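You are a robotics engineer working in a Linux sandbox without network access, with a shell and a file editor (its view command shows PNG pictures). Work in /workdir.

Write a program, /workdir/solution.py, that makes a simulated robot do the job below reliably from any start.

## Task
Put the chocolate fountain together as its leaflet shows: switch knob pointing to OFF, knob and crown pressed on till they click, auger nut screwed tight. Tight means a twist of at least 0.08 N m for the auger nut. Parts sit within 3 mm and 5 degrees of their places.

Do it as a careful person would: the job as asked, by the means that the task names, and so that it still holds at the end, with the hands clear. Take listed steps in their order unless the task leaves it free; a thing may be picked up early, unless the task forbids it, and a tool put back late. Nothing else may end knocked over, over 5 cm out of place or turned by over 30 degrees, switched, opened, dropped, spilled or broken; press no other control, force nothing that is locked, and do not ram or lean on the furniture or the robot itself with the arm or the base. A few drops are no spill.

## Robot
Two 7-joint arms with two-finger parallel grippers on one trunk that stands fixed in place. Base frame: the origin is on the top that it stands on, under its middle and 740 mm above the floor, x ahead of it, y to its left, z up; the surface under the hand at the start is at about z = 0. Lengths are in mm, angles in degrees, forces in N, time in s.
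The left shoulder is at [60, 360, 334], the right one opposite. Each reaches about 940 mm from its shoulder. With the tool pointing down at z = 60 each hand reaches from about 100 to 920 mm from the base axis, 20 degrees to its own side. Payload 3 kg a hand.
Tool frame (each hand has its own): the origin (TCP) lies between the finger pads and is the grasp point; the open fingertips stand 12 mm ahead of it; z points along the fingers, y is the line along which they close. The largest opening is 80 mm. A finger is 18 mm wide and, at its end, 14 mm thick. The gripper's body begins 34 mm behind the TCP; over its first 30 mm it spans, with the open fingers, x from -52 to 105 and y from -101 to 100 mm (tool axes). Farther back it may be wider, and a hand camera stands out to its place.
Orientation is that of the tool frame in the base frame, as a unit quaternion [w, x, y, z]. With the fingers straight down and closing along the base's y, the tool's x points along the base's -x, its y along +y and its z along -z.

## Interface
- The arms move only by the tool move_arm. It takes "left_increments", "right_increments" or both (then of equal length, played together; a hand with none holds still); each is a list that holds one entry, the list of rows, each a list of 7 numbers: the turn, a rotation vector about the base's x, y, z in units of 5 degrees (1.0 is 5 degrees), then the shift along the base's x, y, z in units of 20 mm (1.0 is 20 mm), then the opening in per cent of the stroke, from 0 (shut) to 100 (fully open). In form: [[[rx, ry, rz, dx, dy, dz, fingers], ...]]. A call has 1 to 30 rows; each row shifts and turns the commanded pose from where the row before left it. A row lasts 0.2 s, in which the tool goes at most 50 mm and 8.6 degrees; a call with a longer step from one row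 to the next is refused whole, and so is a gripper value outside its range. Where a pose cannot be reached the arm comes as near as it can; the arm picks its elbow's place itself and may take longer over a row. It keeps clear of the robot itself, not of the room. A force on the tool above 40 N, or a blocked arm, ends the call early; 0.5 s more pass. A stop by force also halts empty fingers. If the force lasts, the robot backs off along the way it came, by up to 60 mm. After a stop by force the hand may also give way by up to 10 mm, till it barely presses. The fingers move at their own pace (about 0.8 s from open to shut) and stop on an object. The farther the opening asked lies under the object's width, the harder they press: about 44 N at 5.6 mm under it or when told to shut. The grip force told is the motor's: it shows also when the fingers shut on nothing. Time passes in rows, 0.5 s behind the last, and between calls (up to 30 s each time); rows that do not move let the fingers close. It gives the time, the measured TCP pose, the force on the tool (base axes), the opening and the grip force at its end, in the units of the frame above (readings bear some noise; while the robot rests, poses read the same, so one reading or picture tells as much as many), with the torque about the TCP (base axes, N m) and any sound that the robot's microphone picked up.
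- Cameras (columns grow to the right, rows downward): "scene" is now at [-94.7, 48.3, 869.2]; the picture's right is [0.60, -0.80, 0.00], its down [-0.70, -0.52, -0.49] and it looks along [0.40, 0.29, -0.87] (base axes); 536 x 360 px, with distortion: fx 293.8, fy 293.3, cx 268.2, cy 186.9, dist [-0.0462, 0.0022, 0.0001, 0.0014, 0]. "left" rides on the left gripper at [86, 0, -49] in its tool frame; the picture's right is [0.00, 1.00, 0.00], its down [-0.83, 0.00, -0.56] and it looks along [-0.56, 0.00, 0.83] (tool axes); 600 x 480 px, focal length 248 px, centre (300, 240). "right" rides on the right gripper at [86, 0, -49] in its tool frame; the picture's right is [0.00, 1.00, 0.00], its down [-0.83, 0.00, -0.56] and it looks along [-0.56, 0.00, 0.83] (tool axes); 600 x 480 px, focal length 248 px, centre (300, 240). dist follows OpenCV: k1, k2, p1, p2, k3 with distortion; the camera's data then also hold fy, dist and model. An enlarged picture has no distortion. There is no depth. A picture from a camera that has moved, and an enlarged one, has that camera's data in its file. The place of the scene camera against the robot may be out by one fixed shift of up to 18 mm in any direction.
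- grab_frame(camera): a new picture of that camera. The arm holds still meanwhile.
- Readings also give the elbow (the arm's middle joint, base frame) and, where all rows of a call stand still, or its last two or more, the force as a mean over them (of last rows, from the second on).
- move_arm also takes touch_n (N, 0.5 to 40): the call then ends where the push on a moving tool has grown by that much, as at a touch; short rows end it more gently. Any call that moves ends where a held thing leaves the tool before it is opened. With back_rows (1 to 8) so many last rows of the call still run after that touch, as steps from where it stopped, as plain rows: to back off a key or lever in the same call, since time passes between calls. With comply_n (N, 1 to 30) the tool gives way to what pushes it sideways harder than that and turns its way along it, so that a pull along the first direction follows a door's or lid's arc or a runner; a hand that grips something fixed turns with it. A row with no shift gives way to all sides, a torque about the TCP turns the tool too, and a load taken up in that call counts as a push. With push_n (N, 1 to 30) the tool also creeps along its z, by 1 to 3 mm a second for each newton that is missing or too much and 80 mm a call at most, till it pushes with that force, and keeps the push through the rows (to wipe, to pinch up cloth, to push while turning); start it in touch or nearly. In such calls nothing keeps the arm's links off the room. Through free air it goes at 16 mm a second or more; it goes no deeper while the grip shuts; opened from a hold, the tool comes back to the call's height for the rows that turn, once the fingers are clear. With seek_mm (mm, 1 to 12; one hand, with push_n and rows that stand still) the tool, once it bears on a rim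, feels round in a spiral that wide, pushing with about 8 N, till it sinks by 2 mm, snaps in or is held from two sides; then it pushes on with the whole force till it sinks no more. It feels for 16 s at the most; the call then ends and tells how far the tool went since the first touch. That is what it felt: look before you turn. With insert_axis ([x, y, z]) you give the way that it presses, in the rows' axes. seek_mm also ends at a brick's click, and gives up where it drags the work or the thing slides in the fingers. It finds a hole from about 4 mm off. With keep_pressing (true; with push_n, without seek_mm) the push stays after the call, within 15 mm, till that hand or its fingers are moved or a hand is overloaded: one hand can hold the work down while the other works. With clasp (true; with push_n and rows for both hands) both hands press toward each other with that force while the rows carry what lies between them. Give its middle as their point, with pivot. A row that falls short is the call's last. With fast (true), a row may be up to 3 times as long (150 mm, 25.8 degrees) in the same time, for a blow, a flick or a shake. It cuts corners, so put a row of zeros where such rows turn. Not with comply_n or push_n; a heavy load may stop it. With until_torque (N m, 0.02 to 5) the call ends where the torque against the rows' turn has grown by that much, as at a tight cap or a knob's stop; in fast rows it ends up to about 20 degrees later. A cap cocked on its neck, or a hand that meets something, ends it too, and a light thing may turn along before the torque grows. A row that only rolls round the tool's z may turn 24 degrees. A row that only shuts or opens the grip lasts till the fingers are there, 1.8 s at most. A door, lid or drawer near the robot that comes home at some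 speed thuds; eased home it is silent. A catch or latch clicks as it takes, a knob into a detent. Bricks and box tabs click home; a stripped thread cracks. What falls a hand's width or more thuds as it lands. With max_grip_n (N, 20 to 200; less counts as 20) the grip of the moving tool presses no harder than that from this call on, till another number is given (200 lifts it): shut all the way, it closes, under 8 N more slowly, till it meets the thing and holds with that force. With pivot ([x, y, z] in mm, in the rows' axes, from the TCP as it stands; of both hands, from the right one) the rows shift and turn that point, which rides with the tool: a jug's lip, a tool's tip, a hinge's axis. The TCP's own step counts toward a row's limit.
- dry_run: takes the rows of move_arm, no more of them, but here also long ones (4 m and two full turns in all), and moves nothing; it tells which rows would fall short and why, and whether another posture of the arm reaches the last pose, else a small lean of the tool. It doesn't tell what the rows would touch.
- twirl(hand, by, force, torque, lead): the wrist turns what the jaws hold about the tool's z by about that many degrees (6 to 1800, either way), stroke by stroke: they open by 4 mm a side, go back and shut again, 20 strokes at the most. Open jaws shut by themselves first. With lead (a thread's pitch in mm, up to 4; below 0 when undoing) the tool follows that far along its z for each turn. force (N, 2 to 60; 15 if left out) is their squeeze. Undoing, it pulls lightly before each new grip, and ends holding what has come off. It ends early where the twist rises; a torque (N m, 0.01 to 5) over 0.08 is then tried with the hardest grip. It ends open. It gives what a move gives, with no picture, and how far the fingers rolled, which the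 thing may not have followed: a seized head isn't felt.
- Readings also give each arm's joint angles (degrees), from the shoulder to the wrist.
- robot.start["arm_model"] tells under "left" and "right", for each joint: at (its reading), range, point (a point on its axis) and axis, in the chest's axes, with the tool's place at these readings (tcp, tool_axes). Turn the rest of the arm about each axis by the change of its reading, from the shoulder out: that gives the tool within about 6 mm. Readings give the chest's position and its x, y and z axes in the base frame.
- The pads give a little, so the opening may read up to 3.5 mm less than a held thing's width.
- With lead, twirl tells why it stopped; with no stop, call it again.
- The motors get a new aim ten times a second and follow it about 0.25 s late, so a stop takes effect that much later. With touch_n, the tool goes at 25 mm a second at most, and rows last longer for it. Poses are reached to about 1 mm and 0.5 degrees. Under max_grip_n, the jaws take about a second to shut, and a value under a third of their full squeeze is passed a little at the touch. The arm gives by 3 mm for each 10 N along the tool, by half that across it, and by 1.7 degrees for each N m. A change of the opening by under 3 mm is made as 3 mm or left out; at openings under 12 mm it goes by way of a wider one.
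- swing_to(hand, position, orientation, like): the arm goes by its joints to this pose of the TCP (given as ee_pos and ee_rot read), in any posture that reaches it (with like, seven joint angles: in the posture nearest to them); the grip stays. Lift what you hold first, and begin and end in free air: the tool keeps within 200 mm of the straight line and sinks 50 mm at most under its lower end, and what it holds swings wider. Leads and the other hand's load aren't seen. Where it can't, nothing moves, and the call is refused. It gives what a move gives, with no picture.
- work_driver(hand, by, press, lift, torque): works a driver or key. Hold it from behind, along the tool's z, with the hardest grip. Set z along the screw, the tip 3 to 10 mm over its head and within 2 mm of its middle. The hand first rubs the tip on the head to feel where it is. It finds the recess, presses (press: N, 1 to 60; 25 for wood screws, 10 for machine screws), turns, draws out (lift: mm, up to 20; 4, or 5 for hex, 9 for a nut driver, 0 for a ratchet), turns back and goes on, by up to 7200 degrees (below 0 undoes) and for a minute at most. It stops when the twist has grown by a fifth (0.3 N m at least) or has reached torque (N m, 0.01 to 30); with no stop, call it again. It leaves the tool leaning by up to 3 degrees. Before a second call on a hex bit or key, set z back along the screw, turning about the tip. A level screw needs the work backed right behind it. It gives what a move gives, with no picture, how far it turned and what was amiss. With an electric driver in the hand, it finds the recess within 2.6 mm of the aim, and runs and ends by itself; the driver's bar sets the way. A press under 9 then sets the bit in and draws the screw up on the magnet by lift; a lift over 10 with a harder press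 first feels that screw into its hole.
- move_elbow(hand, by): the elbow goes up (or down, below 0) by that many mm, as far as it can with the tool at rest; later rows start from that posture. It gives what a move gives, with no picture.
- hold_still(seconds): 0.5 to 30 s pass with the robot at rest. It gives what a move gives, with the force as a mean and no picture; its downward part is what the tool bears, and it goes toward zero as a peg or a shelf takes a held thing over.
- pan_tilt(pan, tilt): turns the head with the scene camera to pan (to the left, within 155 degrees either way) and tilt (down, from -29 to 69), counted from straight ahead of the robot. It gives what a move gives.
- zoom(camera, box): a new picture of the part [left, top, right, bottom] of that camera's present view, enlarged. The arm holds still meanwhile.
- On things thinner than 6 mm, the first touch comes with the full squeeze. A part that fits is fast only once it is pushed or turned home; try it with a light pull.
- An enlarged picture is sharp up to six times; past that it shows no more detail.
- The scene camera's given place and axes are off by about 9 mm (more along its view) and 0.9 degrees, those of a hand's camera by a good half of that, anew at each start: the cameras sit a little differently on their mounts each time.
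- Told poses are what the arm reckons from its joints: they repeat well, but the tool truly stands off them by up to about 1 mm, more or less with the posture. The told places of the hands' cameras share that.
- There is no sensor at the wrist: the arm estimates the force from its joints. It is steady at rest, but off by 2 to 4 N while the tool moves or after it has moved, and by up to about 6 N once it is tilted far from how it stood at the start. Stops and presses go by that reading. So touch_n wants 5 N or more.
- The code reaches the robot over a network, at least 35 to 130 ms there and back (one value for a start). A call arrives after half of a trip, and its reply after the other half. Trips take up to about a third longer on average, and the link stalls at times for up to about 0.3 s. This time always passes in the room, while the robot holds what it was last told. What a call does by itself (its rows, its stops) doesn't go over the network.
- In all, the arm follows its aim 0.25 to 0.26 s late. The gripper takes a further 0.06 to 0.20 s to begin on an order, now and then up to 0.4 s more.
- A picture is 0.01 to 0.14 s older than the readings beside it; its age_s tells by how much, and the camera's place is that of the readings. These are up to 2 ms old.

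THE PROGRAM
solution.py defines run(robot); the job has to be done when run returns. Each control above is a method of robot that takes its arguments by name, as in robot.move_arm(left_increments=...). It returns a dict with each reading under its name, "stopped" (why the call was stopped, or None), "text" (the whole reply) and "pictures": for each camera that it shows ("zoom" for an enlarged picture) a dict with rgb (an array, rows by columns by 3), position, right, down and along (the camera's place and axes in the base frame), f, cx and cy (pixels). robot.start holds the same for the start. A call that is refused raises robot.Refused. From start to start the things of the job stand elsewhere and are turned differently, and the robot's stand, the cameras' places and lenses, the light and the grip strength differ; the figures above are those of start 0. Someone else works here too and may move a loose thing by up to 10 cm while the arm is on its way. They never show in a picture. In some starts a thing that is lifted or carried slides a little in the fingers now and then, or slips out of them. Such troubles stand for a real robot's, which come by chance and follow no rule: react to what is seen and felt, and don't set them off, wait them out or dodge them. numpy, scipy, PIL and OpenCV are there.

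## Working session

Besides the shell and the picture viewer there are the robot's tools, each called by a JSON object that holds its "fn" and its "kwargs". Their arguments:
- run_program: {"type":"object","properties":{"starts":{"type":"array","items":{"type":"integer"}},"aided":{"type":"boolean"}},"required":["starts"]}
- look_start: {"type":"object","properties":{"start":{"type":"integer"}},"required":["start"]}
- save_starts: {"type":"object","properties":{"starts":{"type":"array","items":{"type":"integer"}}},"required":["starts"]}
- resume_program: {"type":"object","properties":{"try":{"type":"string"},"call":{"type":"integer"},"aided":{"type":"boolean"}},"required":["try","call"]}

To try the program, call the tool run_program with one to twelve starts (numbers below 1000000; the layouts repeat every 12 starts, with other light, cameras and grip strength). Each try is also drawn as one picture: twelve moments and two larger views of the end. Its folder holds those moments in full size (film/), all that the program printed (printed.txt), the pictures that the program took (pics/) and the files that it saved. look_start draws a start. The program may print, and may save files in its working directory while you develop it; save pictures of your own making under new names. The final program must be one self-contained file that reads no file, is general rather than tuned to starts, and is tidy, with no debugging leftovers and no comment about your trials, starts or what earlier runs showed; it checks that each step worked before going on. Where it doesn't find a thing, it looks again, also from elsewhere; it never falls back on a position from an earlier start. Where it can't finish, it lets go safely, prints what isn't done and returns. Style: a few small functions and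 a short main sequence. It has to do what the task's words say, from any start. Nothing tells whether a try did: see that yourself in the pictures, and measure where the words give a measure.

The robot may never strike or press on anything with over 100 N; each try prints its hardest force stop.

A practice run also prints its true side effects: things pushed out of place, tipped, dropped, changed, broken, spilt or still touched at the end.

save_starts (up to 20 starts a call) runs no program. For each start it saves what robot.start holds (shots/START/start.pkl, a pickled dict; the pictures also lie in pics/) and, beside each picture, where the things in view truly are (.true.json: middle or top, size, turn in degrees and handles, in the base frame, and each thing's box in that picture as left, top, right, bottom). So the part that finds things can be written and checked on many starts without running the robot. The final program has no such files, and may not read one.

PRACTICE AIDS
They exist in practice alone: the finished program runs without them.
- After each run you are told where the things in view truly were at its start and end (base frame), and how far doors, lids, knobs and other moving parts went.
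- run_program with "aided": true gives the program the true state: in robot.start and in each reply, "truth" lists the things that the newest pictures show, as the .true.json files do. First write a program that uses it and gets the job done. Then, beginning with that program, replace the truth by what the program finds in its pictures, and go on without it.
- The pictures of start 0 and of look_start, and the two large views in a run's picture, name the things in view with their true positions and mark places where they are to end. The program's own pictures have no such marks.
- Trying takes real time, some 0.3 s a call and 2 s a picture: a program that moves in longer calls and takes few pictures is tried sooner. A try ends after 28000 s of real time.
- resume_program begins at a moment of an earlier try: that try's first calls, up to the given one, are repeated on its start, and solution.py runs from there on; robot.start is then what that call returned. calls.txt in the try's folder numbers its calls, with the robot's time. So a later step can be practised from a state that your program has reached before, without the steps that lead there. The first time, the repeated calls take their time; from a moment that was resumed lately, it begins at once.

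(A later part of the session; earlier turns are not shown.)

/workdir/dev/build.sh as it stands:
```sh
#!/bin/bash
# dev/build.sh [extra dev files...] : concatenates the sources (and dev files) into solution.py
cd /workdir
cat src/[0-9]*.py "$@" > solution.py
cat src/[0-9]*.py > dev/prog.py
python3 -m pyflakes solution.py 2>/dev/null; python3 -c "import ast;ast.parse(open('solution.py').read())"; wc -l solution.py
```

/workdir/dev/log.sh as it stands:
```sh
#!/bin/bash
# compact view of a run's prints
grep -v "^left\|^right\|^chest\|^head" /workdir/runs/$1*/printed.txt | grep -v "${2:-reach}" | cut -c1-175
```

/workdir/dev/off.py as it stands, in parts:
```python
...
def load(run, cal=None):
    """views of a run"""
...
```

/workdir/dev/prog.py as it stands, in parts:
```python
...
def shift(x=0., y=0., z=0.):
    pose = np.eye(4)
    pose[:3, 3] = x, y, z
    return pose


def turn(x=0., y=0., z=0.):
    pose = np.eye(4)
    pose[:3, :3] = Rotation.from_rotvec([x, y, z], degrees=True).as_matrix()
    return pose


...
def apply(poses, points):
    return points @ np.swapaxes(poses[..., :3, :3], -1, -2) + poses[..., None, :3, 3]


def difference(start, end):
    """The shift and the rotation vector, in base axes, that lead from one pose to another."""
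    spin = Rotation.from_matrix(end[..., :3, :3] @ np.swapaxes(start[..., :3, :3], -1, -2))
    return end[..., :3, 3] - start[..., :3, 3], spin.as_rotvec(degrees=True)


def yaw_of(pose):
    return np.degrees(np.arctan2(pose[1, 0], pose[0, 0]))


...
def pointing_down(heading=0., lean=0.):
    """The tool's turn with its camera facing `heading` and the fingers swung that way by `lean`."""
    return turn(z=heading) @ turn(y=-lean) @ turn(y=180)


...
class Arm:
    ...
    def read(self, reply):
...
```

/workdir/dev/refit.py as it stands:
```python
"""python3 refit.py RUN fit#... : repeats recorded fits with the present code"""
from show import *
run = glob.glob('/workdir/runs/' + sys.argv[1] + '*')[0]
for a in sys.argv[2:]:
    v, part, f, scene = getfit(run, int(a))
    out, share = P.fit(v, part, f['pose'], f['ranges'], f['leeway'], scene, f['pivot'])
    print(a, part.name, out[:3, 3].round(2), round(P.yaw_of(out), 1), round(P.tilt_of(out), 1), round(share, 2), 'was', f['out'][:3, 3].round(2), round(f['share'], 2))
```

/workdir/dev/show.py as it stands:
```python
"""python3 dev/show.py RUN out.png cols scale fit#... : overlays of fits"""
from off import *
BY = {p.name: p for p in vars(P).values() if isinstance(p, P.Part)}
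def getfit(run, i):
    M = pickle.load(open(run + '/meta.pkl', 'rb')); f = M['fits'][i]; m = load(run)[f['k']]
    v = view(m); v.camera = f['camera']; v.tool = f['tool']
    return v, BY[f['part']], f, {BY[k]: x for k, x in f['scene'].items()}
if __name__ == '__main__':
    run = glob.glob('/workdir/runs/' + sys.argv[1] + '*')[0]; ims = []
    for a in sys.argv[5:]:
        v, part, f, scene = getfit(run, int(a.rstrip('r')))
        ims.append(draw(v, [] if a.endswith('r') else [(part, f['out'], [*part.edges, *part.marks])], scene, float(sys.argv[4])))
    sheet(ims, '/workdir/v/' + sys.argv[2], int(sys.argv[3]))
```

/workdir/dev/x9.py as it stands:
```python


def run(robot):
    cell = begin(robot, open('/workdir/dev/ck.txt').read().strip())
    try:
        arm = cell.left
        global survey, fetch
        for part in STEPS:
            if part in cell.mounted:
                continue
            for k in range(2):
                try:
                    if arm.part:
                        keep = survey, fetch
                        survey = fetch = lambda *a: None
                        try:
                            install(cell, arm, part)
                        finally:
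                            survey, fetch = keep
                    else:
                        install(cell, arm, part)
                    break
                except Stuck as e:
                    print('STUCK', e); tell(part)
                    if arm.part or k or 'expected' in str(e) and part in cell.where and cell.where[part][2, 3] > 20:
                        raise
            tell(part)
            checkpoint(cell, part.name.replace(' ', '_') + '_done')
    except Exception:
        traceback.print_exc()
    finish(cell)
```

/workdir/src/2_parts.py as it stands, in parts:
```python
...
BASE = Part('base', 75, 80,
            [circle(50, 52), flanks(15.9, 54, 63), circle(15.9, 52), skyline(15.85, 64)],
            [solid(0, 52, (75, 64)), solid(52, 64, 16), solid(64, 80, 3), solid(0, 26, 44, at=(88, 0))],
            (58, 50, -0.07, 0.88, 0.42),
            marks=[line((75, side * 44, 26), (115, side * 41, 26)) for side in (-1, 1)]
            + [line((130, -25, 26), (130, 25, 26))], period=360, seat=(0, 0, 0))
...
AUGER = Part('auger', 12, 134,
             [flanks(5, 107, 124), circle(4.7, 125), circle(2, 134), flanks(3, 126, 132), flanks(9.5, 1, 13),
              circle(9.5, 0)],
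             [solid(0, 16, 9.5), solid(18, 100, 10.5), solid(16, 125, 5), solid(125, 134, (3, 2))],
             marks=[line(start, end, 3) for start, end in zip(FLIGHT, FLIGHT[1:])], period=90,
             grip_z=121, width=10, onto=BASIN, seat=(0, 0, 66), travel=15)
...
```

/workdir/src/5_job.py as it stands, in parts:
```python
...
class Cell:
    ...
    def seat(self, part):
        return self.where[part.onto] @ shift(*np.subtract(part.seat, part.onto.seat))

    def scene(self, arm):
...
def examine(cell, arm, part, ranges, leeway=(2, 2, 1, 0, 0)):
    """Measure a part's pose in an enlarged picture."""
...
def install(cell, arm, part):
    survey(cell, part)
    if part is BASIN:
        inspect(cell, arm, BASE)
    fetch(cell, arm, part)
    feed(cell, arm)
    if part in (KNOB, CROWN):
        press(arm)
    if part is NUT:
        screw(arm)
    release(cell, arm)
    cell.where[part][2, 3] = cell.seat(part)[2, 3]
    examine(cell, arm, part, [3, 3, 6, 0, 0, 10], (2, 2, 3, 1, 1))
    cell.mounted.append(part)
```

```bash
cd /workdir/dev; python3 refit.py 028 11 12 13 15 16 27 29 30 40; echo /workdir/runs/034_start2/ck_basin_done.pkl > ck.txt; cd ..; dev/build.sh dev/dbg.py dev/x9.py
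```

```text
11 auger [199.74 649.36  11.65] -86.9 0.0 0.84 was [199.75 649.36  11.6 ] 0.88
12 auger [199.73 649.4   11.74] -86.1 0.0 0.83 was [199.72 649.4   11.71] 0.87
13 auger [199.7  649.66  62.4 ] -87.2 0.2 0.84 was [199.74 649.66  62.42] 0.82
15 auger [363.04 465.48  91.94] -92.9 0.3 0.85 was [363.1  465.49  91.89] 0.82
16 auger [363.15 465.54  65.96] -92.6 0.1 0.78 was [363.09 465.53  66.08] 0.83
27 tower [232.49 800.37  47.56] 118.9 0.2 0.95 was [232.49 800.37  47.56] 0.95
29 tower [363.41 464.72 211.8 ] 57.9 0.1 0.83 was [363.42 464.72 211.81] 0.84
30 tower [363.28 464.73  54.19] 57.8 0.1 0.94 was [363.27 464.73  54.18] 0.94
40 tower [363.43 464.7   55.48] 57.8 0.0 1.0 was [362.75 461.37  55.08] 0.47
1087 solution.py
```

{"fn": "resume_program", "kwargs": {"try": "034_start2", "call": 117, "aided": true}}

```text
start 2: the program ran to its end; ended at 205 s after 29 calls; force stops 0; side effects: cf auger is still touched; picture: runs/035_start2/film.png
truly, at the start (base frame, mm): fountain base middle [357.0, 466.0, 40.0], turned -89.0 degrees; steel basin middle [385.0, 690.0, 22.0], turned -65.0 degrees; auger middle [219.0, 636.0, 79.0], turned -93.0 degrees; tower middle [367.0, 831.0, 65.0], turned -39.0 degrees; large tier middle [400.0, 310.0, 13.0], turned -90.0 degrees; medium tier middle [208.0, 315.0, 13.0], turned -103.0 degrees; small tier middle [310.0, 195.0, 12.0], turned -90.0 degrees; switch knob middle [208.0, 216.0, 9.0], turned -46.0 degrees; crown middle [449.0, 161.0, 9.0], turned -75.0 degrees; thumb nut middle [309.0, -76.0, 123.0], turned -90.0 degrees; pump leaflet middle [589.0, 140.0, 133.0], turned -90.0 degrees; thumb nut middle [265.0, 1.0, 123.0], turned -90.0 degrees; clamp ring middle [265.0, -39.0,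 116.0], turned -90.0 degrees; pump housing middle [265.0, -67.0, 97.0], turned -90.0 degrees; fountain leaflet middle [589.0, 570.0, 133.0], turned -90.0 degrees; thumb nut middle [221.0, -76.0, 123.0], turned -90.0 degrees
truly, at the end (base frame, mm): fountain base middle [356.0, 466.0, 40.0], turned -89.0 degrees; steel basin middle [384.0, 466.0, 74.0], turned -89.0 degrees; auger middle [382.0, 466.0, 157.0], turned -151.0 degrees; tower middle [367.0, 831.0, 65.0], turned -39.0 degrees; large tier middle [400.0, 310.0, 13.0], turned -90.0 degrees; medium tier middle [208.0, 315.0, 13.0], turned -103.0 degrees; small tier middle [310.0, 195.0, 12.0], turned -90.0 degrees; switch knob middle [282.0, 465.0, 35.0], turned -88.0 degrees; crown middle [449.0, 161.0, 9.0], turned -75.0 degrees; auger nut middle [172.0, 499.0, 12.0], turned -71.0 degrees; fountain leaflet middle [589.0, 570.0, 133.0], turned -90.0 degrees; drying stand middle [219.0, 636.0, 12.0], turned -113.0 degrees; thumb nut middle [309.0, -76.0, 123.0], turned -90.0 degrees; thumb nut middle [221.0, -76.0, 123.0], turned -90.0 degrees; clamp ring middle [265.0, -39.0, 116.0], turned -90.0 degrees; pump housing middle [265.0, -67.0, 97.0], turned -90.0 degrees
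[129] t=186.9 reach [218. 637. 183.] lean 0 q [-46. -26. -17. 169. -12.  36.   8.] plan-q [-14.   1.  17.   0.  12.  -1.  -9.] err 0.2/0.3 (2.3s)
[130] t=186.9 fit#8 auger at [219.08 636.48  12.08] yaw -92.9 tilt 0.0 moved [1.11 0.07 0.08] [ -0.    -0.   -92.88] share 0.80 (0.4s)
[132] t=188.9 reach [220. 637. 183.] lean 0 q [-48. -26. -14. 170. -11.  36.  20.] plan-q [-12.   1.  14.  -0.  11.  -0.  -7.] err 0.3/0.2 (1.2s)
[133] t=188.9 fit#9 auger at [219.18 636.45  11.99] yaw -93.3 tilt 0.0 moved [ 0.09 -0.03 -0.08] [ 0.   0.  -0.4] share 0.76 (0.3s)
[138] t=195.9 fit#10 auger HELD at [219.06 636.68  61.27] yaw -93.7 tilt 0.2 moved [-0.58  1.46 -0.36] [ 0.39  0.17 -0.29] share 0.83 (0.4s)
=== checkpoint auger_held after call 138 t=195.9
[140] t=199.4 reach [406. 472. 239.] lean 0 q [-16. -24.  -2. 159.  -1.  46.  -1.] plan-q [-2.  0.  2. -0.  2.  0. -1.] err 0.1/0.3 (3.2s)
[141] t=199.4 fit#11 basin at [384.32 465.68  51.25] yaw -59.3 tilt 0.3 moved [1.17 0.76 0.1 ] [-0.   -0.   -0.04] share 1.00 (0.3s)
[143] t=201.2 fit#12 auger HELD at [383.78 465.18  92.11] yaw -149.1 tilt 0.9 moved [ 0.2  -0.13 -0.47] [-0.18  0.33 -0.07] share 0.88 (0.3s)
[145] t=204.3 move_arm stopped=stopped in row 4 (left hand): TOUCH z=[384.4, 465.8, 203.9] F=[-0.4, 0.2, 4.3] {}
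   fed auger [ 1.06  0.3  16.83] [-0.4  0.2  4.3]
STUCK the auger does not go on
TRUE auger [382.0, 466.0, 157.0] [90.0, 225.0] yaw -151.0 tilt 1
Traceback (most recent call last):
  File "solution.py", line 1077, in run
    install(cell, arm, part)
    ~~~~~~~^^^^^^^^^^^^^^^^^
  File "solution.py", line 898, in install
    feed(cell, arm)
    ~~~~^^^^^^^^^^^
  File "solution.py", line 1055, in feed
    _feed(cell, arm)
    ~~~~~^^^^^^^^^^^
  File "solution.py", line 868, in feed
    raise Stuck(f'the {part.name} does not go on')
<run_path>.Stuck: the auger does not go on
t 205.2 calls 146
```

```bash
cd /workdir/dev; python3 show.py 035 a.png 3 1 10 11 12; cat ../runs/035_start2/calls.txt | tail -8 | cut -c1-400; python3 - <<'E'
from show import *
run='/workdir/runs/035_start2'
M=pickle.load(open(run+'/meta.pkl','rb'))
for i in (9,10,11,12):
    f=M['fits'][i]
    print(i,f['part'],'tool',f['tool'][:3,3],P.difference(P.pointing_down(P.yaw_of(f['tool'])+180),f['tool'])[1],'part',f['out'][:3,3],f['out'][:3,2]*57.3)
    h=inv(f['tool'])@f['out']; print('   held',h[:3,3],h[:3,2]*57.3, 'top', apply(h,np.array([[0,0,121.]])))
print(M['cal']['left'])
for m in M['meta'][-4:]:
    print([ (t['name'],t['centre'],t['tilt'],t['yaw']) for t in m['truth'] if t['name'] in('auger','steel basin','fountain base')])
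E
```

```text
139 196.7 s dry_run
140 199.4 s move_arm
141 199.5 s zoom
142 201.2 s move_arm
143 201.2 s zoom
144 202.8 s move_arm
145 204.3 s move_arm
146 205.2 s move_arm
9 auger tool [219.96 635.67 182.91] [ 0.26 -0.09 -0.  ] part [219.18 636.45  11.99] [ 0.   0.  57.3]
   held [  0.31   0.99 170.92] [ -0.27  -0.   -57.3 ] top [[-0.27  0.99 49.92]]
10 auger tool [219.73 635.91 182.62] [-0.33  0.04  0.  ] part [219.06 636.68  61.27] [ 0.21 -0.06 57.3 ]
   held [ -1.2    1.01 121.35] [  0.31  -0.28 -57.3 ] top [[-0.54  0.42  0.35]]
11 basin tool [405.82 470.95 238.74] [-0.25  0.18  0.  ] part [384.32 465.68  51.25] [ 0.14  0.26 57.3 ]
   held [ 21.33   1.55 187.58] [  0.03   0.02 -57.3 ] top [[21.41  1.59 66.58]]
12 auger tool [383.59 465.96 213.93] [-0.92  0.42  0.  ] part [383.78 465.18  92.11] [ 0.53  0.74 57.29]
   held [ -1.36   0.83 121.82] [ -0.05  -0.21 -57.3 ] top [[-1.48  0.4   0.82]]
[[ 1.    0.   -0.    1.48]
 [-0.    1.   -0.01  2.96]
 [ 0.    0.01  1.    9.31]
 [ 0.    0.    0.    1.  ]]
[('fountain base', [356.0, 466.0, 40.0], 0, -89.0), ('steel basin', [384.0, 466.0, 74.0], 0, -89.0), ('auger', [219.0, 636.0, 79.0], 0, -93.0)]
[('fountain base', [356.0, 466.0, 40.0], 0, -89.0), ('steel basin', [384.0, 466.0, 74.0], 0, -89.0), ('auger', [219.0, 636.0, 129.0], 0, -93.0)]
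[('fountain base', [356.0, 466.0, 40.0], 0, -89.0), ('steel basin', [384.0, 466.0, 74.0], 0, -89.0), ('auger', [406.0, 472.0, 185.0], 0, -148.0)]
[('fountain base', [356.0, 466.0, 40.0], 0, -89.0), ('steel basin', [384.0, 466.0, 74.0], 0, -89.0), ('auger', [383.0, 466.0, 160.0], 1, -148.0)]
```

View /workdir/v/a.png

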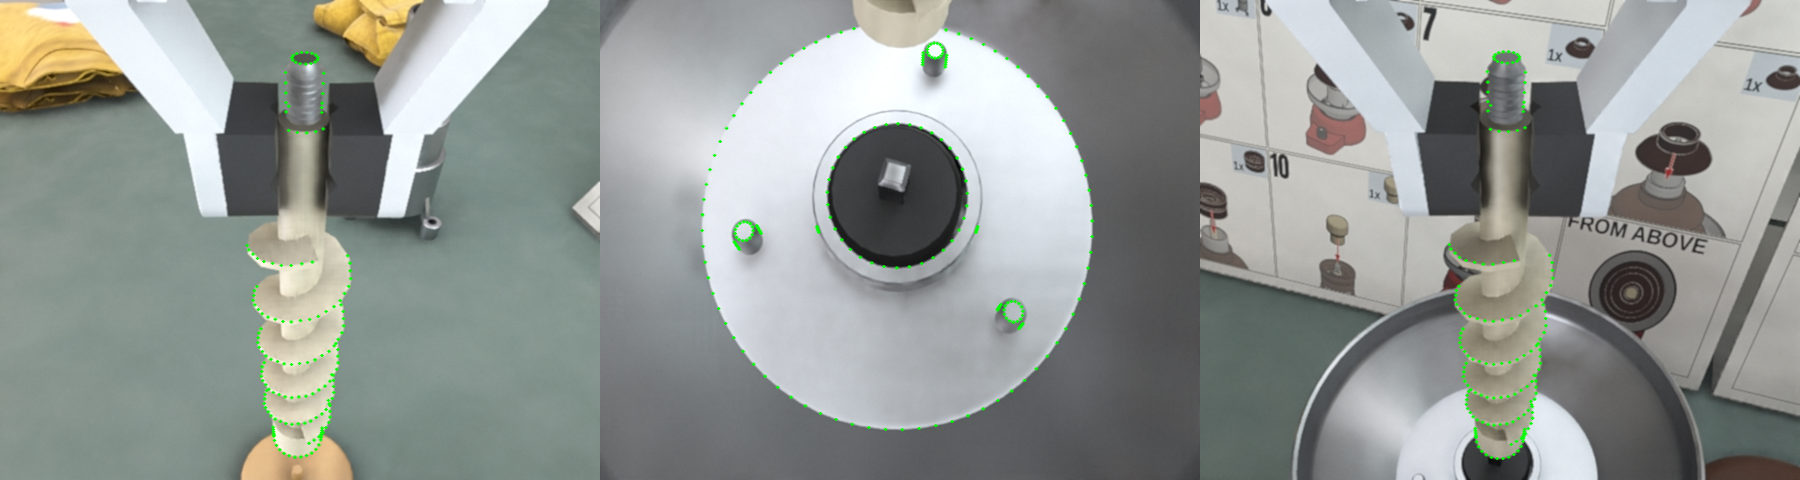

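```bash
cd /workdir && python3 - <<'E'
p='src/5_job.py'; s=open(p).read()
s=s.replace("""        return self.where[part.onto] @ shift(*np.subtract(part.seat, part.onto.seat))
""","""        \"\"\"Where a part belongs; the auger is keyed to the base's drive, which stands through the basin.\"\"\"
        place = self.where[part.onto][:3, 3] + [0, 0, part.seat[2] - part.onto.seat[2]]
        return shift(*place) @ turn(z=yaw_of(self.where[BASE if part is AUGER else part.onto]))
""")
s=s.replace("""    examine(cell, arm, part, [3, 3, 6, 0, 0, 10], (2, 2, 3, 1, 1))
    cell.mounted.append(part)""","""    examine(cell, arm, part, [3, 3, 6, 0, 0, 10], (2, 2, 3, 1, 1))
    cell.where[part] = shift(*cell.where[part][:2, 3], part.seat[2]) @ turn(z=yaw_of(cell.where[part]))
    cell.mounted.append(part)""")
open(p,'w').write(s)
E
dev/build.sh dev/dbg.py dev/x9.py
```

```text
1090 solution.py
```

{"fn": "resume_program", "kwargs": {"try": "034_start2", "call": 117, "aided": true}}

```text
start 2: the program ran to its end; ended at 197 s after 23 calls; force stops 0; side effects: none; picture: runs/036_start2/film.png
truly, at the start (base frame, mm): fountain base middle [357.0, 466.0, 40.0], turned -89.0 degrees; steel basin middle [385.0, 690.0, 22.0], turned -65.0 degrees; auger middle [219.0, 636.0, 79.0], turned -93.0 degrees; tower middle [367.0, 831.0, 65.0], turned -39.0 degrees; large tier middle [400.0, 310.0, 13.0], turned -90.0 degrees; medium tier middle [208.0, 315.0, 13.0], turned -103.0 degrees; small tier middle [310.0, 195.0, 12.0], turned -90.0 degrees; switch knob middle [208.0, 216.0, 9.0], turned -46.0 degrees; crown middle [449.0, 161.0, 9.0], turned -75.0 degrees; thumb nut middle [309.0, -76.0, 123.0], turned -90.0 degrees; pump leaflet middle [589.0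, 140.0, 133.0], turned -90.0 degrees; thumb nut middle [265.0, 1.0, 123.0], turned -90.0 degrees; clamp ring middle [265.0, -39.0, 116.0], turned -90.0 degrees; pump housing middle [265.0, -67.0, 97.0], turned -90.0 degrees; fountain leaflet middle [589.0, 570.0, 133.0], turned -90.0 degrees; thumb nut middle [221.0, -76.0, 123.0], turned -90.0 degrees
truly, at the end (base frame, mm): fountain base middle [356.0, 466.0, 40.0], turned -89.0 degrees; steel basin middle [384.0, 466.0, 74.0], turned -89.0 degrees; auger middle [336.0, 582.0, 67.0], turned -80.0 degrees; tower middle [367.0, 831.0, 65.0], turned -39.0 degrees; large tier middle [400.0, 310.0, 13.0], turned -90.0 degrees; medium tier middle [208.0, 315.0, 13.0], turned -103.0 degrees; small tier middle [310.0, 195.0, 12.0], turned -90.0 degrees; switch knob middle [282.0, 465.0, 35.0], turned -88.0 degrees; crown middle [449.0, 161.0, 9.0], turned -75.0 degrees; auger nut middle [172.0, 499.0, 12.0], turned -71.0 degrees; fountain leaflet middle [589.0, 570.0, 133.0], turned -90.0 degrees; drying stand middle [219.0, 636.0, 12.0], turned -113.0 degrees; thumb nut middle [309.0, -76.0, 123.0], turned -90.0 degrees; thumb nut middle [221.0, -76.0, 123.0], turned -90.0 degrees; clamp ring middle [265.0, -39.0, 116.0], turned -90.0 degrees; pump housing middle [265.0, -67.0, 97.0], turned -90.0 degrees
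[129] t=184.9 reach [219. 636. 183.] lean 0 q [-40. -27. -24. 169. -18.  37. -47.] plan-q [-20.   2.  24.   0.  18.  -2. -13.] err 0.3/0.1 (1.4s)
[130] t=184.9 fit#8 auger at [219.19 636.42  11.9 ] yaw -93.0 tilt 0.0 moved [ 0.07  0.61 -0.1 ] [ -0.    -0.   -92.97] share 0.81 (0.6s)
[132] t=187.4 reach [219. 636. 183.] lean 0 q [-39. -27. -25. 169. -19.  37. -50.] plan-q [-21.   2.  25.   0.  19.  -2. -13.] err 0.2/0.1 (1.4s)
[133] t=187.4 fit#9 auger at [219.45 636.62  12.29] yaw -93.2 tilt 0.0 moved [0.26 0.19 0.38] [ 0.    0.   -0.28] share 0.82 (0.3s)
[138] t=194.3 fit#10 auger HELD at [219.15 636.31  60.72] yaw -93.5 tilt 0.4 moved [ 0.41 -0.29 -1.02] [-0.31  0.21 -0.09] share 0.87 (0.2s)
=== checkpoint auger_held after call 138 t=194.3
[140] t=196.7 move_arm stopped=stopped in row 8 (left hand): the held thing left the tool z=[372.3, 542.7, 271.0] F=[-1.5, 0.4, 2.0] {'heard': 'thud'}
STUCK the left arm was stopped on its way
TRUE auger [336.0, 582.0, 68.0] [1.0, 135.0] yaw -80.0 tilt 1
Traceback (most recent call last):
  File "solution.py", line 1080, in run
    install(cell, arm, part)
    ~~~~~~~^^^^^^^^^^^^^^^^^
  File "solution.py", line 900, in install
    feed(cell, arm)
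    ~~~~^^^^^^^^^^^
  File "solution.py", line 1058, in feed
    _feed(cell, arm)
    ~~~~~^^^^^^^^^^^
  File "solution.py", line 859, in feed
    index = reach(cell, arm, feeds(cell, part, arm.held), beneath(cell, part))
  File "solution.py", line 1002, in reach
    i = _reach(cell, arm, options, ignore, bias)
  File "solution.py", line 421, in reach
    raise Stuck(f'the {arm.side} arm was stopped on its way')
<run_path>.Stuck: the left arm was stopped on its way
t 196.7 calls 140
```

View /workdir/runs/036_start2/film.png

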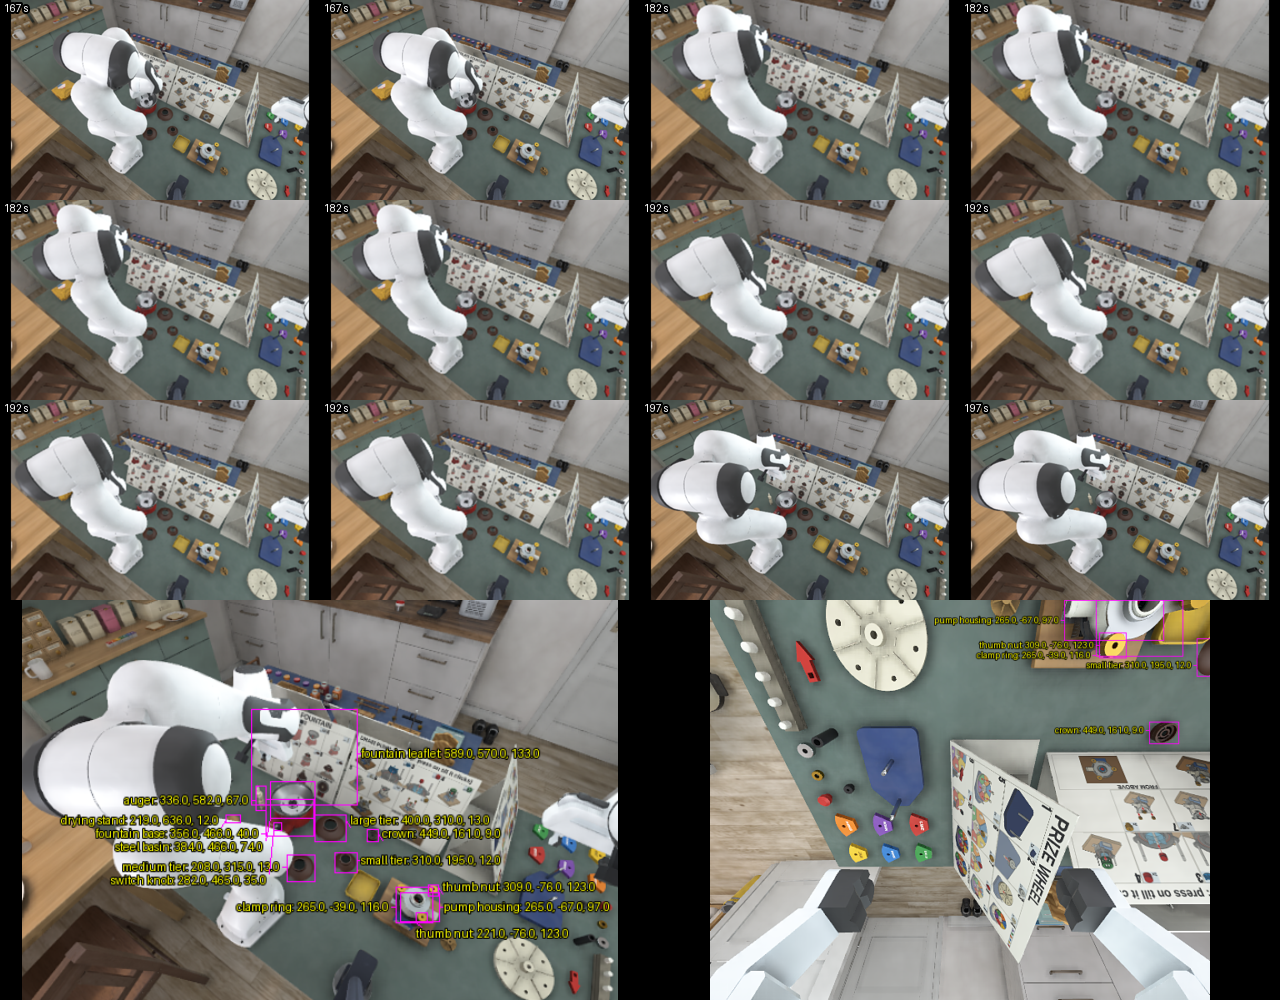

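```bash
cd /workdir/runs; ls 036_start2 036_start2/film; tail -8 036_start2/calls.txt; for r in 027_start0 029_start0; do echo $r; tail -5 $r/printed.txt | cut -c1-200; wc -l $r/calls.txt; done; cat 027_start0/calls.txt | sed -n '92,106p'; echo; cat 026_start0/calls.txt | sed -n '92,112p'
```

```text
036_start2:
calls.txt
ck_auger_held.pkl
film
film.png
meta.pkl
pics
printed.txt
solution.py

036_start2/film:
00_167s.png
01_167s.png
02_182s.png
03_182s.png
04_182s.png
05_182s.png
06_192s.png
07_192s.png
08_192s.png
09_192s.png
10_197s.png
11_197s.png
133 187.5 s zoom
134 188.6 s move_arm
135 191.2 s move_arm
136 192.1 s move_arm
137 194.3 s move_arm
138 194.3 s zoom
139 194.8 s dry_run
140 196.7 s move_arm
027_start0
    ~~~~~~~^^^^^^^^^^^^^^^^^^^^^^^^^^^^^^^^^^^^^^^^^^^^^^^^^^^^^^^
  File "solution.py", line 684, in examine
    raise Stuck(f'the {part.name} is not where it was expected')
<run_path>.Stuck: the basin is not where it was expected
t 180.3 calls 114
114 027_start0/calls.txt
029_start0
    ~~~~~~~^^^^^^^^^^^^^^^^^^^^^^^^^^^^^^^^^^^^^^^^^^^^^^^^^^^^^^^^^^^^^^^^^^
  File "solution.py", line 684, in examine
    raise Stuck(f'the {part.name} is not where it was expected')
<run_path>.Stuck: the tower is not where it was expected
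t 313.9 calls 202
202 029_start0/calls.txt
92 144.2 s grab_frame
93 152.2 s move_arm
94 152.5 s dry_run
95 155.1 s move_arm
96 155.3 s zoom
97 156.1 s dry_run
98 158.1 s move_arm
99 158.2 s zoom
100 159.5 s move_arm
101 162.7 s move_arm
102 164.3 s move_arm
103 166.9 s move_arm
104 167.0 s zoom
105 167.7 s dry_run
106 170.5 s move_arm

92 144.2 s grab_frame
93 152.2 s move_arm
94 152.5 s dry_run
95 155.1 s move_arm
96 155.3 s zoom
97 156.1 s dry_run
98 158.1 s move_arm
99 158.2 s zoom
100 159.5 s move_arm
101 162.7 s move_arm
102 164.3 s move_arm
103 166.9 s move_arm
104 167.0 s zoom
105 167.7 s dry_run
106 170.5 s move_arm
107 170.5 s zoom
108 173.1 s move_arm
109 173.2 s zoom
110 174.6 s move_arm
111 179.5 s move_arm
```

{"fn": "resume_program", "kwargs": {"try": "034_start2", "call": 117, "aided": true}}

```text
start 2: the program ran to its end; ended at 647 s after 250 calls; force stops 0; side effects: none; picture: runs/037_start2/film.png
truly, at the start (base frame, mm): fountain base middle [357.0, 466.0, 40.0], turned -89.0 degrees; steel basin middle [385.0, 690.0, 22.0], turned -65.0 degrees; auger middle [219.0, 636.0, 79.0], turned -93.0 degrees; tower middle [367.0, 831.0, 65.0], turned -39.0 degrees; large tier middle [400.0, 310.0, 13.0], turned -90.0 degrees; medium tier middle [208.0, 315.0, 13.0], turned -103.0 degrees; small tier middle [310.0, 195.0, 12.0], turned -90.0 degrees; switch knob middle [208.0, 216.0, 9.0], turned -46.0 degrees; crown middle [449.0, 161.0, 9.0], turned -75.0 degrees; thumb nut middle [309.0, -76.0, 123.0], turned -90.0 degrees; pump leaflet middle [589.0, 140.0, 133.0], turned -90.0 degrees; thumb nut middle [265.0, 1.0, 123.0], turned -90.0 degrees; clamp ring middle [265.0, -39.0, 116.0], turned -90.0 degrees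; pump housing middle [265.0, -67.0, 97.0], turned -90.0 degrees; fountain leaflet middle [589.0, 570.0, 133.0], turned -90.0 degrees; thumb nut middle [221.0, -76.0, 123.0], turned -90.0 degrees
truly, at the end (base frame, mm): fountain base middle [356.0, 466.0, 40.0], turned -89.0 degrees; steel basin middle [384.0, 466.0, 74.0], turned -89.0 degrees; auger middle [384.0, 466.0, 133.0], turned -92.0 degrees; tower middle [392.0, 466.0, 120.0], turned -89.0 degrees; large tier middle [384.0, 465.0, 108.0], turned -88.0 degrees; medium tier middle [383.0, 465.0, 135.0], turned -97.0 degrees; small tier middle [384.0, 465.0, 159.0], turned -59.0 degrees; switch knob middle [282.0, 465.0, 35.0], turned -88.0 degrees; crown middle [384.0, 465.0, 185.0], turned -46.0 degrees; auger nut middle [384.0, 466.0, 203.0], turned -164.0 degrees; fountain leaflet middle [589.0, 570.0, 133.0], turned -90.0 degrees; thumb nut middle [309.0, -76.0, 123.0], turned -90.0 degrees; drying stand middle [219.0, 636.0, 12.0], turned -113.0 degrees; thumb nut middle [221.0, -76.0, 123.0], turned -90.0 degrees; clamp ring middle [265.0, -39.0, 116.0], turned -90.0 degrees; pump housing middle [265.0, -67.0, 97.0], turned -90.0 degrees
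73.8, 20.7]
right_elbow: [-52.0, -424.9, 634.0]
chest position: [-0.1, -0.0, 334.0]
chest axes: [[1.0, 0.0, 0.0], [0.0, 1.0, 0.0], [0.0, 0.0, 1.0]]
head pan, tilt: [31.8, 53.2]
fingers rolled: 1130.0
strokes: 7
[363] t=620.4 twirl stopped=None z=[383.6, 466.3, 217.1] F=[0.2, 0.0, 2.7] {'fingers rolled': 900.0, 'strokes': 6}
t: 620.4
left_ee_pos: [383.6, 466.3, 217.1]
left_ee_rot: [0.002, 0.957, -0.292, 0.002]
left_wrist_force: [0.2, 0.0, 2.7]
left_mean force: [0.27, -0.06, 2.61]
left_torque: [0.19, 0.1, -0.03]
left_finger_gap: 35.4
left_grip_force: 0.1
left_joint angles: [27.8, -38.2, -51.2, 162.0, -38.0, 50.9, -204.3]
left_elbow: [-47.0, 489.1, 614.0]
right_ee_pos: [399.4, -259.7, 399.7]
right_ee_rot: [0.001, -0.001, 1.0, 0.002]
right_wrist_force: [0.0, -1.7, -1.0]
right_mean force: [-0.06, -1.76, -0.96]
right_torque: [0.23, 0.06, -0.17]
right_finger_gap: 79.9
right_grip_force: 0.0
right_joint angles: [25.4, -37.7, -7.4, 143.6, -4.6, 73.8, 20.7]
right_elbow: [-52.0, -424.9, 634.0]
chest position: [-0.1, -0.0, 334.0]
chest axes: [[1.0, 0.0, 0.0], [0.0, 1.0, 0.0], [0.0, 0.0, 1.0]]
head pan, tilt: [31.8, 53.2]
fingers rolled: 900.0
strokes: 6
[364] t=644.6 twirl stopped=the twist at the wrist rose to the torque asked for z=[384.4, 466.7, 217.0] F=[-0.8, -1.2, 2.1] {'fingers rolled': 142.0, 'strokes': 3}
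t: 644.6
left_ee_pos: [384.4, 466.7, 217.0]
left_ee_rot: [0.002, 0.959, 0.282, 0.0]
left_wrist_force: [-0.8, -1.2, 2.1]
left_mean force: [-0.57, -1.05, 2.01]
left_torque: [0.14, -0.06, -0.02]
left_finger_gap: 35.3
left_grip_force: 0.0
left_joint angles: [16.0, -31.7, -38.4, 163.0, -26.5, 46.1, -146.1]
left_elbow: [-33.1, 439.9, 637.3]
right_ee_pos: [399.4, -259.7, 399.7]
right_ee_rot: [0.001, -0.001, 1.0, 0.002]
right_wrist_force: [-0.2, -1.2, -0.2]
right_mean force: [-0.22, -1.23, -0.11]
right_torque: [0.19, 0.03, -0.2]
right_finger_gap: 79.9
right_grip_force: 0.1
right_joint angles: [25.4, -37.7, -7.4, 143.6, -4.6, 73.8, 20.7]
right_elbow: [-52.0, -424.9, 634.0]
chest position: [-0.1, -0.0, 334.0]
chest axes: [[1.0, 0.0, 0.0], [0.0, 1.0, 0.0], [0.0, 0.0, 1.0]]
head pan, tilt: [31.8, 53.2]
fingers rolled: 142.0
strokes: 3
stopped: the twist at the wrist rose to the torque asked for
[367] t=646.7 fit#83 auger nut at [383.77 466.27 190.97] yaw 107.8 tilt 0.5 moved [-0.56  0.26  0.25] [ 0.25 -0.17  0.  ] share 0.93 (0.1s)
TRUE auger nut [384.0, 466.0, 203.0] [191.0, 215.0] yaw -164.0 tilt 0
=== checkpoint auger_nut_done after call 367 t=646.7
t 646.7 calls 367
```

```bash
cd /workdir/dev; ./log.sh 037 "reach\|^t:\|^fingers\|^strokes" | cut -c1-190; cat ../runs/037_start2/calls.txt | tail -12
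```

```text
[130] t=184.9 fit#8 auger at [219.25 636.4   11.82] yaw -93.0 tilt 0.0 moved [ 0.25  0.03 -0.18] [ -0.    -0.   -92.97] share 0.81 (0.5s)
[133] t=187.3 fit#9 auger at [219.46 636.62  12.37] yaw -92.8 tilt 0.0 moved [0.2  0.21 0.54] [0.   0.   0.18] share 0.83 (0.3s)
[138] t=194.3 fit#10 auger HELD at [221.11 636.6   62.26] yaw -93.9 tilt 0.1 moved [ 1.33  0.29 -0.03] [-0.01  0.09 -1.14] share 0.89 (0.3s)
=== checkpoint auger_held after call 138 t=194.3
[141] t=197.7 fit#11 basin at [384.41 465.98  51.14] yaw -59.3 tilt 0.3 moved [ 1.3   0.82 -0.  ] [-0.   -0.   -0.01] share 0.99 (0.3s)
[143] t=199.5 fit#12 auger HELD at [384.06 465.84  92.52] yaw -89.3 tilt 0.2 moved [-0.16 -0.05  0.13] [-0.02  0.   -0.33] share 0.90 (0.3s)
   fed auger [0.62 0.08 1.45] [-1.  -0.5  0.7]
[148] t=205.4 fit#13 auger at [384.41 466.41  66.03] yaw -88.5 tilt 0.0 moved [-0.9  -0.04  0.88] [-0.23  0.15  0.44] share 0.78 (0.4s)
TRUE auger [384.0, 466.0, 133.0] [66.0, 200.0] yaw -88.0 tilt 0
=== checkpoint auger_done after call 148 t=205.4
[161] t=224.2 fit#22 tower at [362.23 825.57  -0.81] yaw 110.3 tilt 0.0 moved [ 0.65  1.02 -0.81] [  0.     0.   119.88] share 0.85 (0.7s)
[164] t=226.9 fit#23 tower at [361.95 825.73  -0.79] yaw 110.3 tilt 0.0 moved [-0.28  0.16  0.02] [0.   0.   0.01] share 0.85 (0.3s)
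[169] t=234.2 fit#24 tower HELD at [362.46 826.1   48.23] yaw 110.5 tilt 0.2 moved [-0.17  0.96  0.34] [0.05 0.03 0.22] share 0.83 (0.5s)
=== checkpoint tower_held after call 169 t=234.2
[172] t=238.6 fit#25 basin at [384.14 466.17  51.18] yaw -59.2 tilt 0.3 moved [0.52 1.46 0.04] [0. 0. 0.] share 0.97 (0.2s)
[174] t=240.7 fit#26 tower HELD at [383.88 465.3  211.78] yaw 61.0 tilt 0.2 moved [-0.04 -0.19 -0.02] [-0.11  0.07  0.02] share 0.96 (0.4s)
   fed tower [ 0.66 -0.1   0.44] [-1.1  0.8  3.4]
[180] t=256.5 fit#27 tower at [384.15 465.67  53.99] yaw 60.7 tilt 0.2 moved [-0.48 -0.76 -0.19] [-0.26  0.15  0.33] share 0.95 (0.5s)
TRUE tower [392.0, 466.0, 120.0] [55.0, 185.0] yaw -89.0 tilt 0
=== checkpoint tower_done after call 180 t=256.5
[193] t=273.8 fit#35 large tier at [400.46 310.59  -0.63] yaw 0.0 tilt 0.0 moved [ 1.03  1.91 -0.63] [0. 0. 0.] share 0.81 (0.3s)
[198] t=280.3 fit#36 large tier HELD at [400.52 310.57  32.8 ] yaw -0.0 tilt 0.1 moved [-0.15  0.76  0.26] [0.23 0.09 0.  ] share 0.93 (0.2s)
=== checkpoint large_tier_held after call 198 t=280.3
[201] t=285.0 fit#37 tower at [383.64 466.17  55.25] yaw 60.7 tilt 0.0 moved [-0.2   1.55  0.25] [0. 0. 0.] share 1.00 (0.2s)
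[203] t=287.5 fit#38 large tier HELD at [384.05 465.25 213.5 ] yaw 0.6 tilt 0.1 moved [-0.03 -0.02  0.07] [ 0.04 -0.06  0.  ] share 0.93 (0.2s)
   fed large tier [ 0.28 -0.37  0.7 ] [-1.1 -1.1  1.5]
[208] t=296.6 fit#39 large tier at [384.7  465.35  94.92] yaw 0.7 tilt 0.4 moved [ 0.73 -0.5  -0.34] [ 0.25 -0.21  0.  ] share 0.89 (0.2s)
TRUE large tier [384.0, 465.0, 108.0] [95.0, 121.0] yaw -88.0 tilt 0
=== checkpoint large_tier_done after call 208 t=296.6
[222] t=316.3 fit#46 medium tier at [208.32 315.32  -1.24] yaw 0.0 tilt 0.0 moved [ 0.87 -0.29 -1.24] [0. 0. 0.] share 0.98 (0.2s)
[227] t=322.5 fit#47 medium tier HELD at [208.17 315.87  32.24] yaw 0.0 tilt 0.2 moved [0.52 0.21 0.37] [-0.16 -0.03  0.13] share 0.98 (0.1s)
[230] t=329.2 fit#48 medium tier HELD at [168.35 764.71  37.48] yaw 89.9 tilt 0.1 moved [-0.22 -0.6  -0.06] [-0.04 -0.06  0.06] share 0.93 (0.1s)
[232] t=332.5 move_arm stopped=stopped in row 4 (left hand): TOUCH z=[169.6, 768.1, 35.6] F=[-0.4, 0.7, 2.7] {}
[238] t=338.9 fit#49 medium tier at [169.13 766.53  -0.48] yaw 90.0 tilt 0.0 moved [ 1.13  0.53 -0.48] [0. 0. 0.] share 0.89 (0.2s)
[243] t=345.1 fit#50 medium tier HELD at [169.38 766.66  32.99] yaw 89.8 tilt 0.3 moved [-0.58  0.77  0.19] [ 0.14 -0.02 -0.  ] share 0.98 (0.1s)
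=== checkpoint medium_tier_held after call 243 t=345.1
[246] t=350.0 fit#51 tower at [384.22 466.21  55.19] yaw 60.7 tilt 0.0 moved [ 2.44  2.61 -0.06] [0. 0. 0.] share 1.00 (0.2s)
[248] t=352.2 fit#52 medium tier HELD at [385.09 466.57 210.73] yaw 0.8 tilt 1.8 moved [ 0.74  0.47 -2.75] [ 1.02 -1.73  0.  ] share 0.96 (0.1s)
   fed medium tier [-0.01  0.02  0.1 ] [-1.6 -1.   1.2]
[253] t=361.3 fit#53 medium tier at [383.89 465.83 121.83] yaw 0.5 tilt 0.3 moved [-0.34 -0.37  1.64] [ 0.13 -0.28  0.  ] share 0.86 (0.2s)
TRUE medium tier [383.0, 466.0, 135.0] [122.0, 147.0] yaw -97.0 tilt 0
=== checkpoint medium_tier_done after call 253 t=361.3
[266] t=379.9 fit#59 small tier at [310.79 194.71  -0.95] yaw 0.0 tilt 0.0 moved [ 1.86  0.24 -0.95] [0. 0. 0.] share 0.96 (0.2s)
[271] t=386.3 fit#60 small tier HELD at [310.62 194.98  32.81] yaw 0.1 tilt 0.2 moved [0.21 0.25 0.46] [-0.3  -0.09  0.03] share 1.00 (0.1s)
=== checkpoint small_tier_held after call 271 t=386.3
[274] t=389.6 fit#61 tower at [384.27 466.01  54.96] yaw 60.7 tilt 0.0 moved [-0.81  0.04 -0.23] [0. 0. 0.] share 1.00 (0.1s)
[276] t=391.6 fit#62 small tier HELD at [384.45 465.72 212.69] yaw 30.7 tilt 0.3 moved [ 0.07 -0.02 -0.01] [ 0.04 -0.14 -0.01] share 0.96 (0.1s)
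[278] t=398.0 move_arm stopped=stopped in row 21 (left hand): TOUCH z=[385.4, 465.5, 174.3] F=[-1.7, 1.0, 2.5] {}
   fed small tier [ 0.98 -0.12  1.57] [-1.7  1.   2.5]
[281] t=400.3 fit#63 small tier at [384.67 465.57 146.42] yaw 30.7 tilt 0.4 moved [-0.68 -0.26  1.46] [-0.07 -0.11 -0.  ] share 0.91 (0.2s)
TRUE small tier [384.0, 465.0, 159.0] [147.0, 171.0] yaw -59.0 tilt 0
=== checkpoint small_tier_done after call 281 t=400.3
[294] t=418.3 fit#68 crown at [450.59 160.89  -1.09] yaw 0.0 tilt 0.0 moved [ 3.47  0.07 -1.09] [0. 0. 0.] share 1.00 (0.2s)
[299] t=424.9 fit#69 crown HELD at [450.76 161.13  36.34] yaw 0.2 tilt 0.1 moved [ 0.15  0.45 -0.49] [0.08 0.13 0.  ] share 1.00 (0.1s)
=== checkpoint crown_held after call 299 t=424.9
[302] t=427.9 fit#70 tower at [384.17 465.87  54.61] yaw 60.7 tilt 0.0 moved [ 3.22 -1.58 -0.35] [0. 0. 0.] share 0.94 (0.2s)
[304] t=429.8 fit#71 crown HELD at [384.05 464.94 211.07] yaw 30.8 tilt 0.2 moved [ 0.19  0.05 -1.4 ] [-0.14 -0.1  -0.  ] share 0.99 (0.1s)
   fed crown [ 0.14 -0.01  4.8 ] [0.1 0.6 1.5]
=== checkpoint crown_fed after call 306 t=433.3
   press [384.1 465.3 199.2] [ 0.4 -0.4  2.7] None
   press [384.3 465.3 198.2] [ 1.  -1.1  4.1] None
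   press [384.2 465.3 197.1] [-1.4  0.4  2.6] None
   press [384.2 465.6 195.8] [-0.1  0.9  2.9] None
   press [384.3 465.7 195.3] [ 1.5 -0.3  1.9] None
   press [384.3 465.7 195.2] [ 0.1 -0.1  5.6] None
   press [384.4 465.6 195.2] [0.3 0.8 7.9] None
[314] t=439.4 move_arm stopped=None z=[384.8, 465.6, 194.2] F=[-0.3, 2.0, 8.0] {'heard': 'snap'}
   press [384.8 465.6 194.2] [-0.3  2.   8. ] snap
[318] t=442.4 fit#72 crown at [384.43 465.52 175.02] yaw 30.7 tilt 0.2 moved [-0.2  -0.57 -1.59] [-0.26  0.53 -0.  ] share 0.97 (0.2s)
TRUE crown [384.0, 465.0, 185.0] [176.0, 194.0] yaw -46.0 tilt 0
=== checkpoint crown_done after call 318 t=442.4
[332] t=460.9 fit#76 auger nut at [171.9  498.65   0.54] yaw 0.0 tilt 0.0 moved [ 0.67 -0.55  0.54] [0. 0. 0.] share 0.95 (0.1s)
[337] t=466.6 fit#77 auger nut HELD at [172.46 498.44  35.46] yaw -0.4 tilt 1.2 moved [-0.12  1.12 -1.4 ] [-1.18  0.29 -0.02] share 0.95 (0.1s)
[340] t=470.2 fit#78 auger nut HELD at [290.73 707.8   38.39] yaw -29.8 tilt 6.9 moved [-1.02 -1.25 -0.68] [-5.14  4.44  0.14] share 0.92 (0.1s)
[342] t=474.0 move_arm stopped=stopped in row 5 (left hand): TOUCH z=[291.7, 709.1, 27.7] F=[-1.0, 0.3, 2.3] {}
[348] t=480.6 fit#79 auger nut at [293.83 712.13  -0.35] yaw -30.0 tilt 0.0 moved [ 1.83  2.13 -0.35] [0. 0. 0.] share 0.95 (0.1s)
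[353] t=486.3 fit#80 auger nut HELD at [294.12 711.6   34.88] yaw -30.2 tilt 0.2 moved [-0.33  0.54 -0.08] [-0.1   0.01 -0.  ] share 0.88 (0.1s)
=== checkpoint auger_nut_held after call 353 t=486.3
[356] t=490.0 fit#81 auger at [384.6  466.55  65.71] yaw -88.5 tilt 0.0 moved [-2.67  3.4  -0.29] [0. 0. 0.] share 0.86 (0.1s)
[358] t=491.8 fit#82 auger nut HELD at [384.67 466.47 212.51] yaw -88.6 tilt 0.5 moved [-0.03 -0.01 -0.07] [-0.17  0.1   0.  ] share 0.95 (0.1s)
   fed auger nut [-0.06  0.09  9.44] [-1.7  0.   1.3]
=== checkpoint auger_nut_fed after call 360 t=494.1
[361] t=496.4 move_arm stopped=stopped in row 7 (left hand): TOUCH z=[384.8, 466.0, 220.7] F=[-1.8, -0.5, 2.1] {}
[362] t=560.4 twirl stopped=None z=[383.9, 466.4, 219.1] F=[-1.8, -0.4, 2.5] {'fingers rolled': 1130.0, 'strokes': 7}
[363] t=620.4 twirl stopped=None z=[383.6, 466.3, 217.1] F=[0.2, 0.0, 2.7] {'fingers rolled': 900.0, 'strokes': 6}
[364] t=644.6 twirl stopped=the twist at the wrist rose to the torque asked for z=[384.4, 466.7, 217.0] F=[-0.8, -1.2, 2.1] {'fingers rolled': 142.0, 'strokes': 3}
stopped: the twist at the wrist rose to the torque asked for
[367] t=646.7 fit#83 auger nut at [383.77 466.27 190.97] yaw 107.8 tilt 0.5 moved [-0.56  0.26  0.25] [ 0.25 -0.17  0.  ] share 0.93 (0.1s)
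TRUE auger nut [384.0, 466.0, 203.0] [191.0, 215.0] yaw -164.0 tilt 0
=== checkpoint auger_nut_done after call 367 t=646.7
t 646.7 calls 367
356 490.1 s zoom
357 491.8 s move_arm
358 491.8 s zoom
359 493.1 s move_arm
360 494.1 s move_arm
361 496.4 s move_arm
362 560.4 s twirl
363 620.4 s twirl
364 644.6 s twirl
365 645.4 s move_arm
366 646.7 s move_arm
367 646.8 s zoom
```

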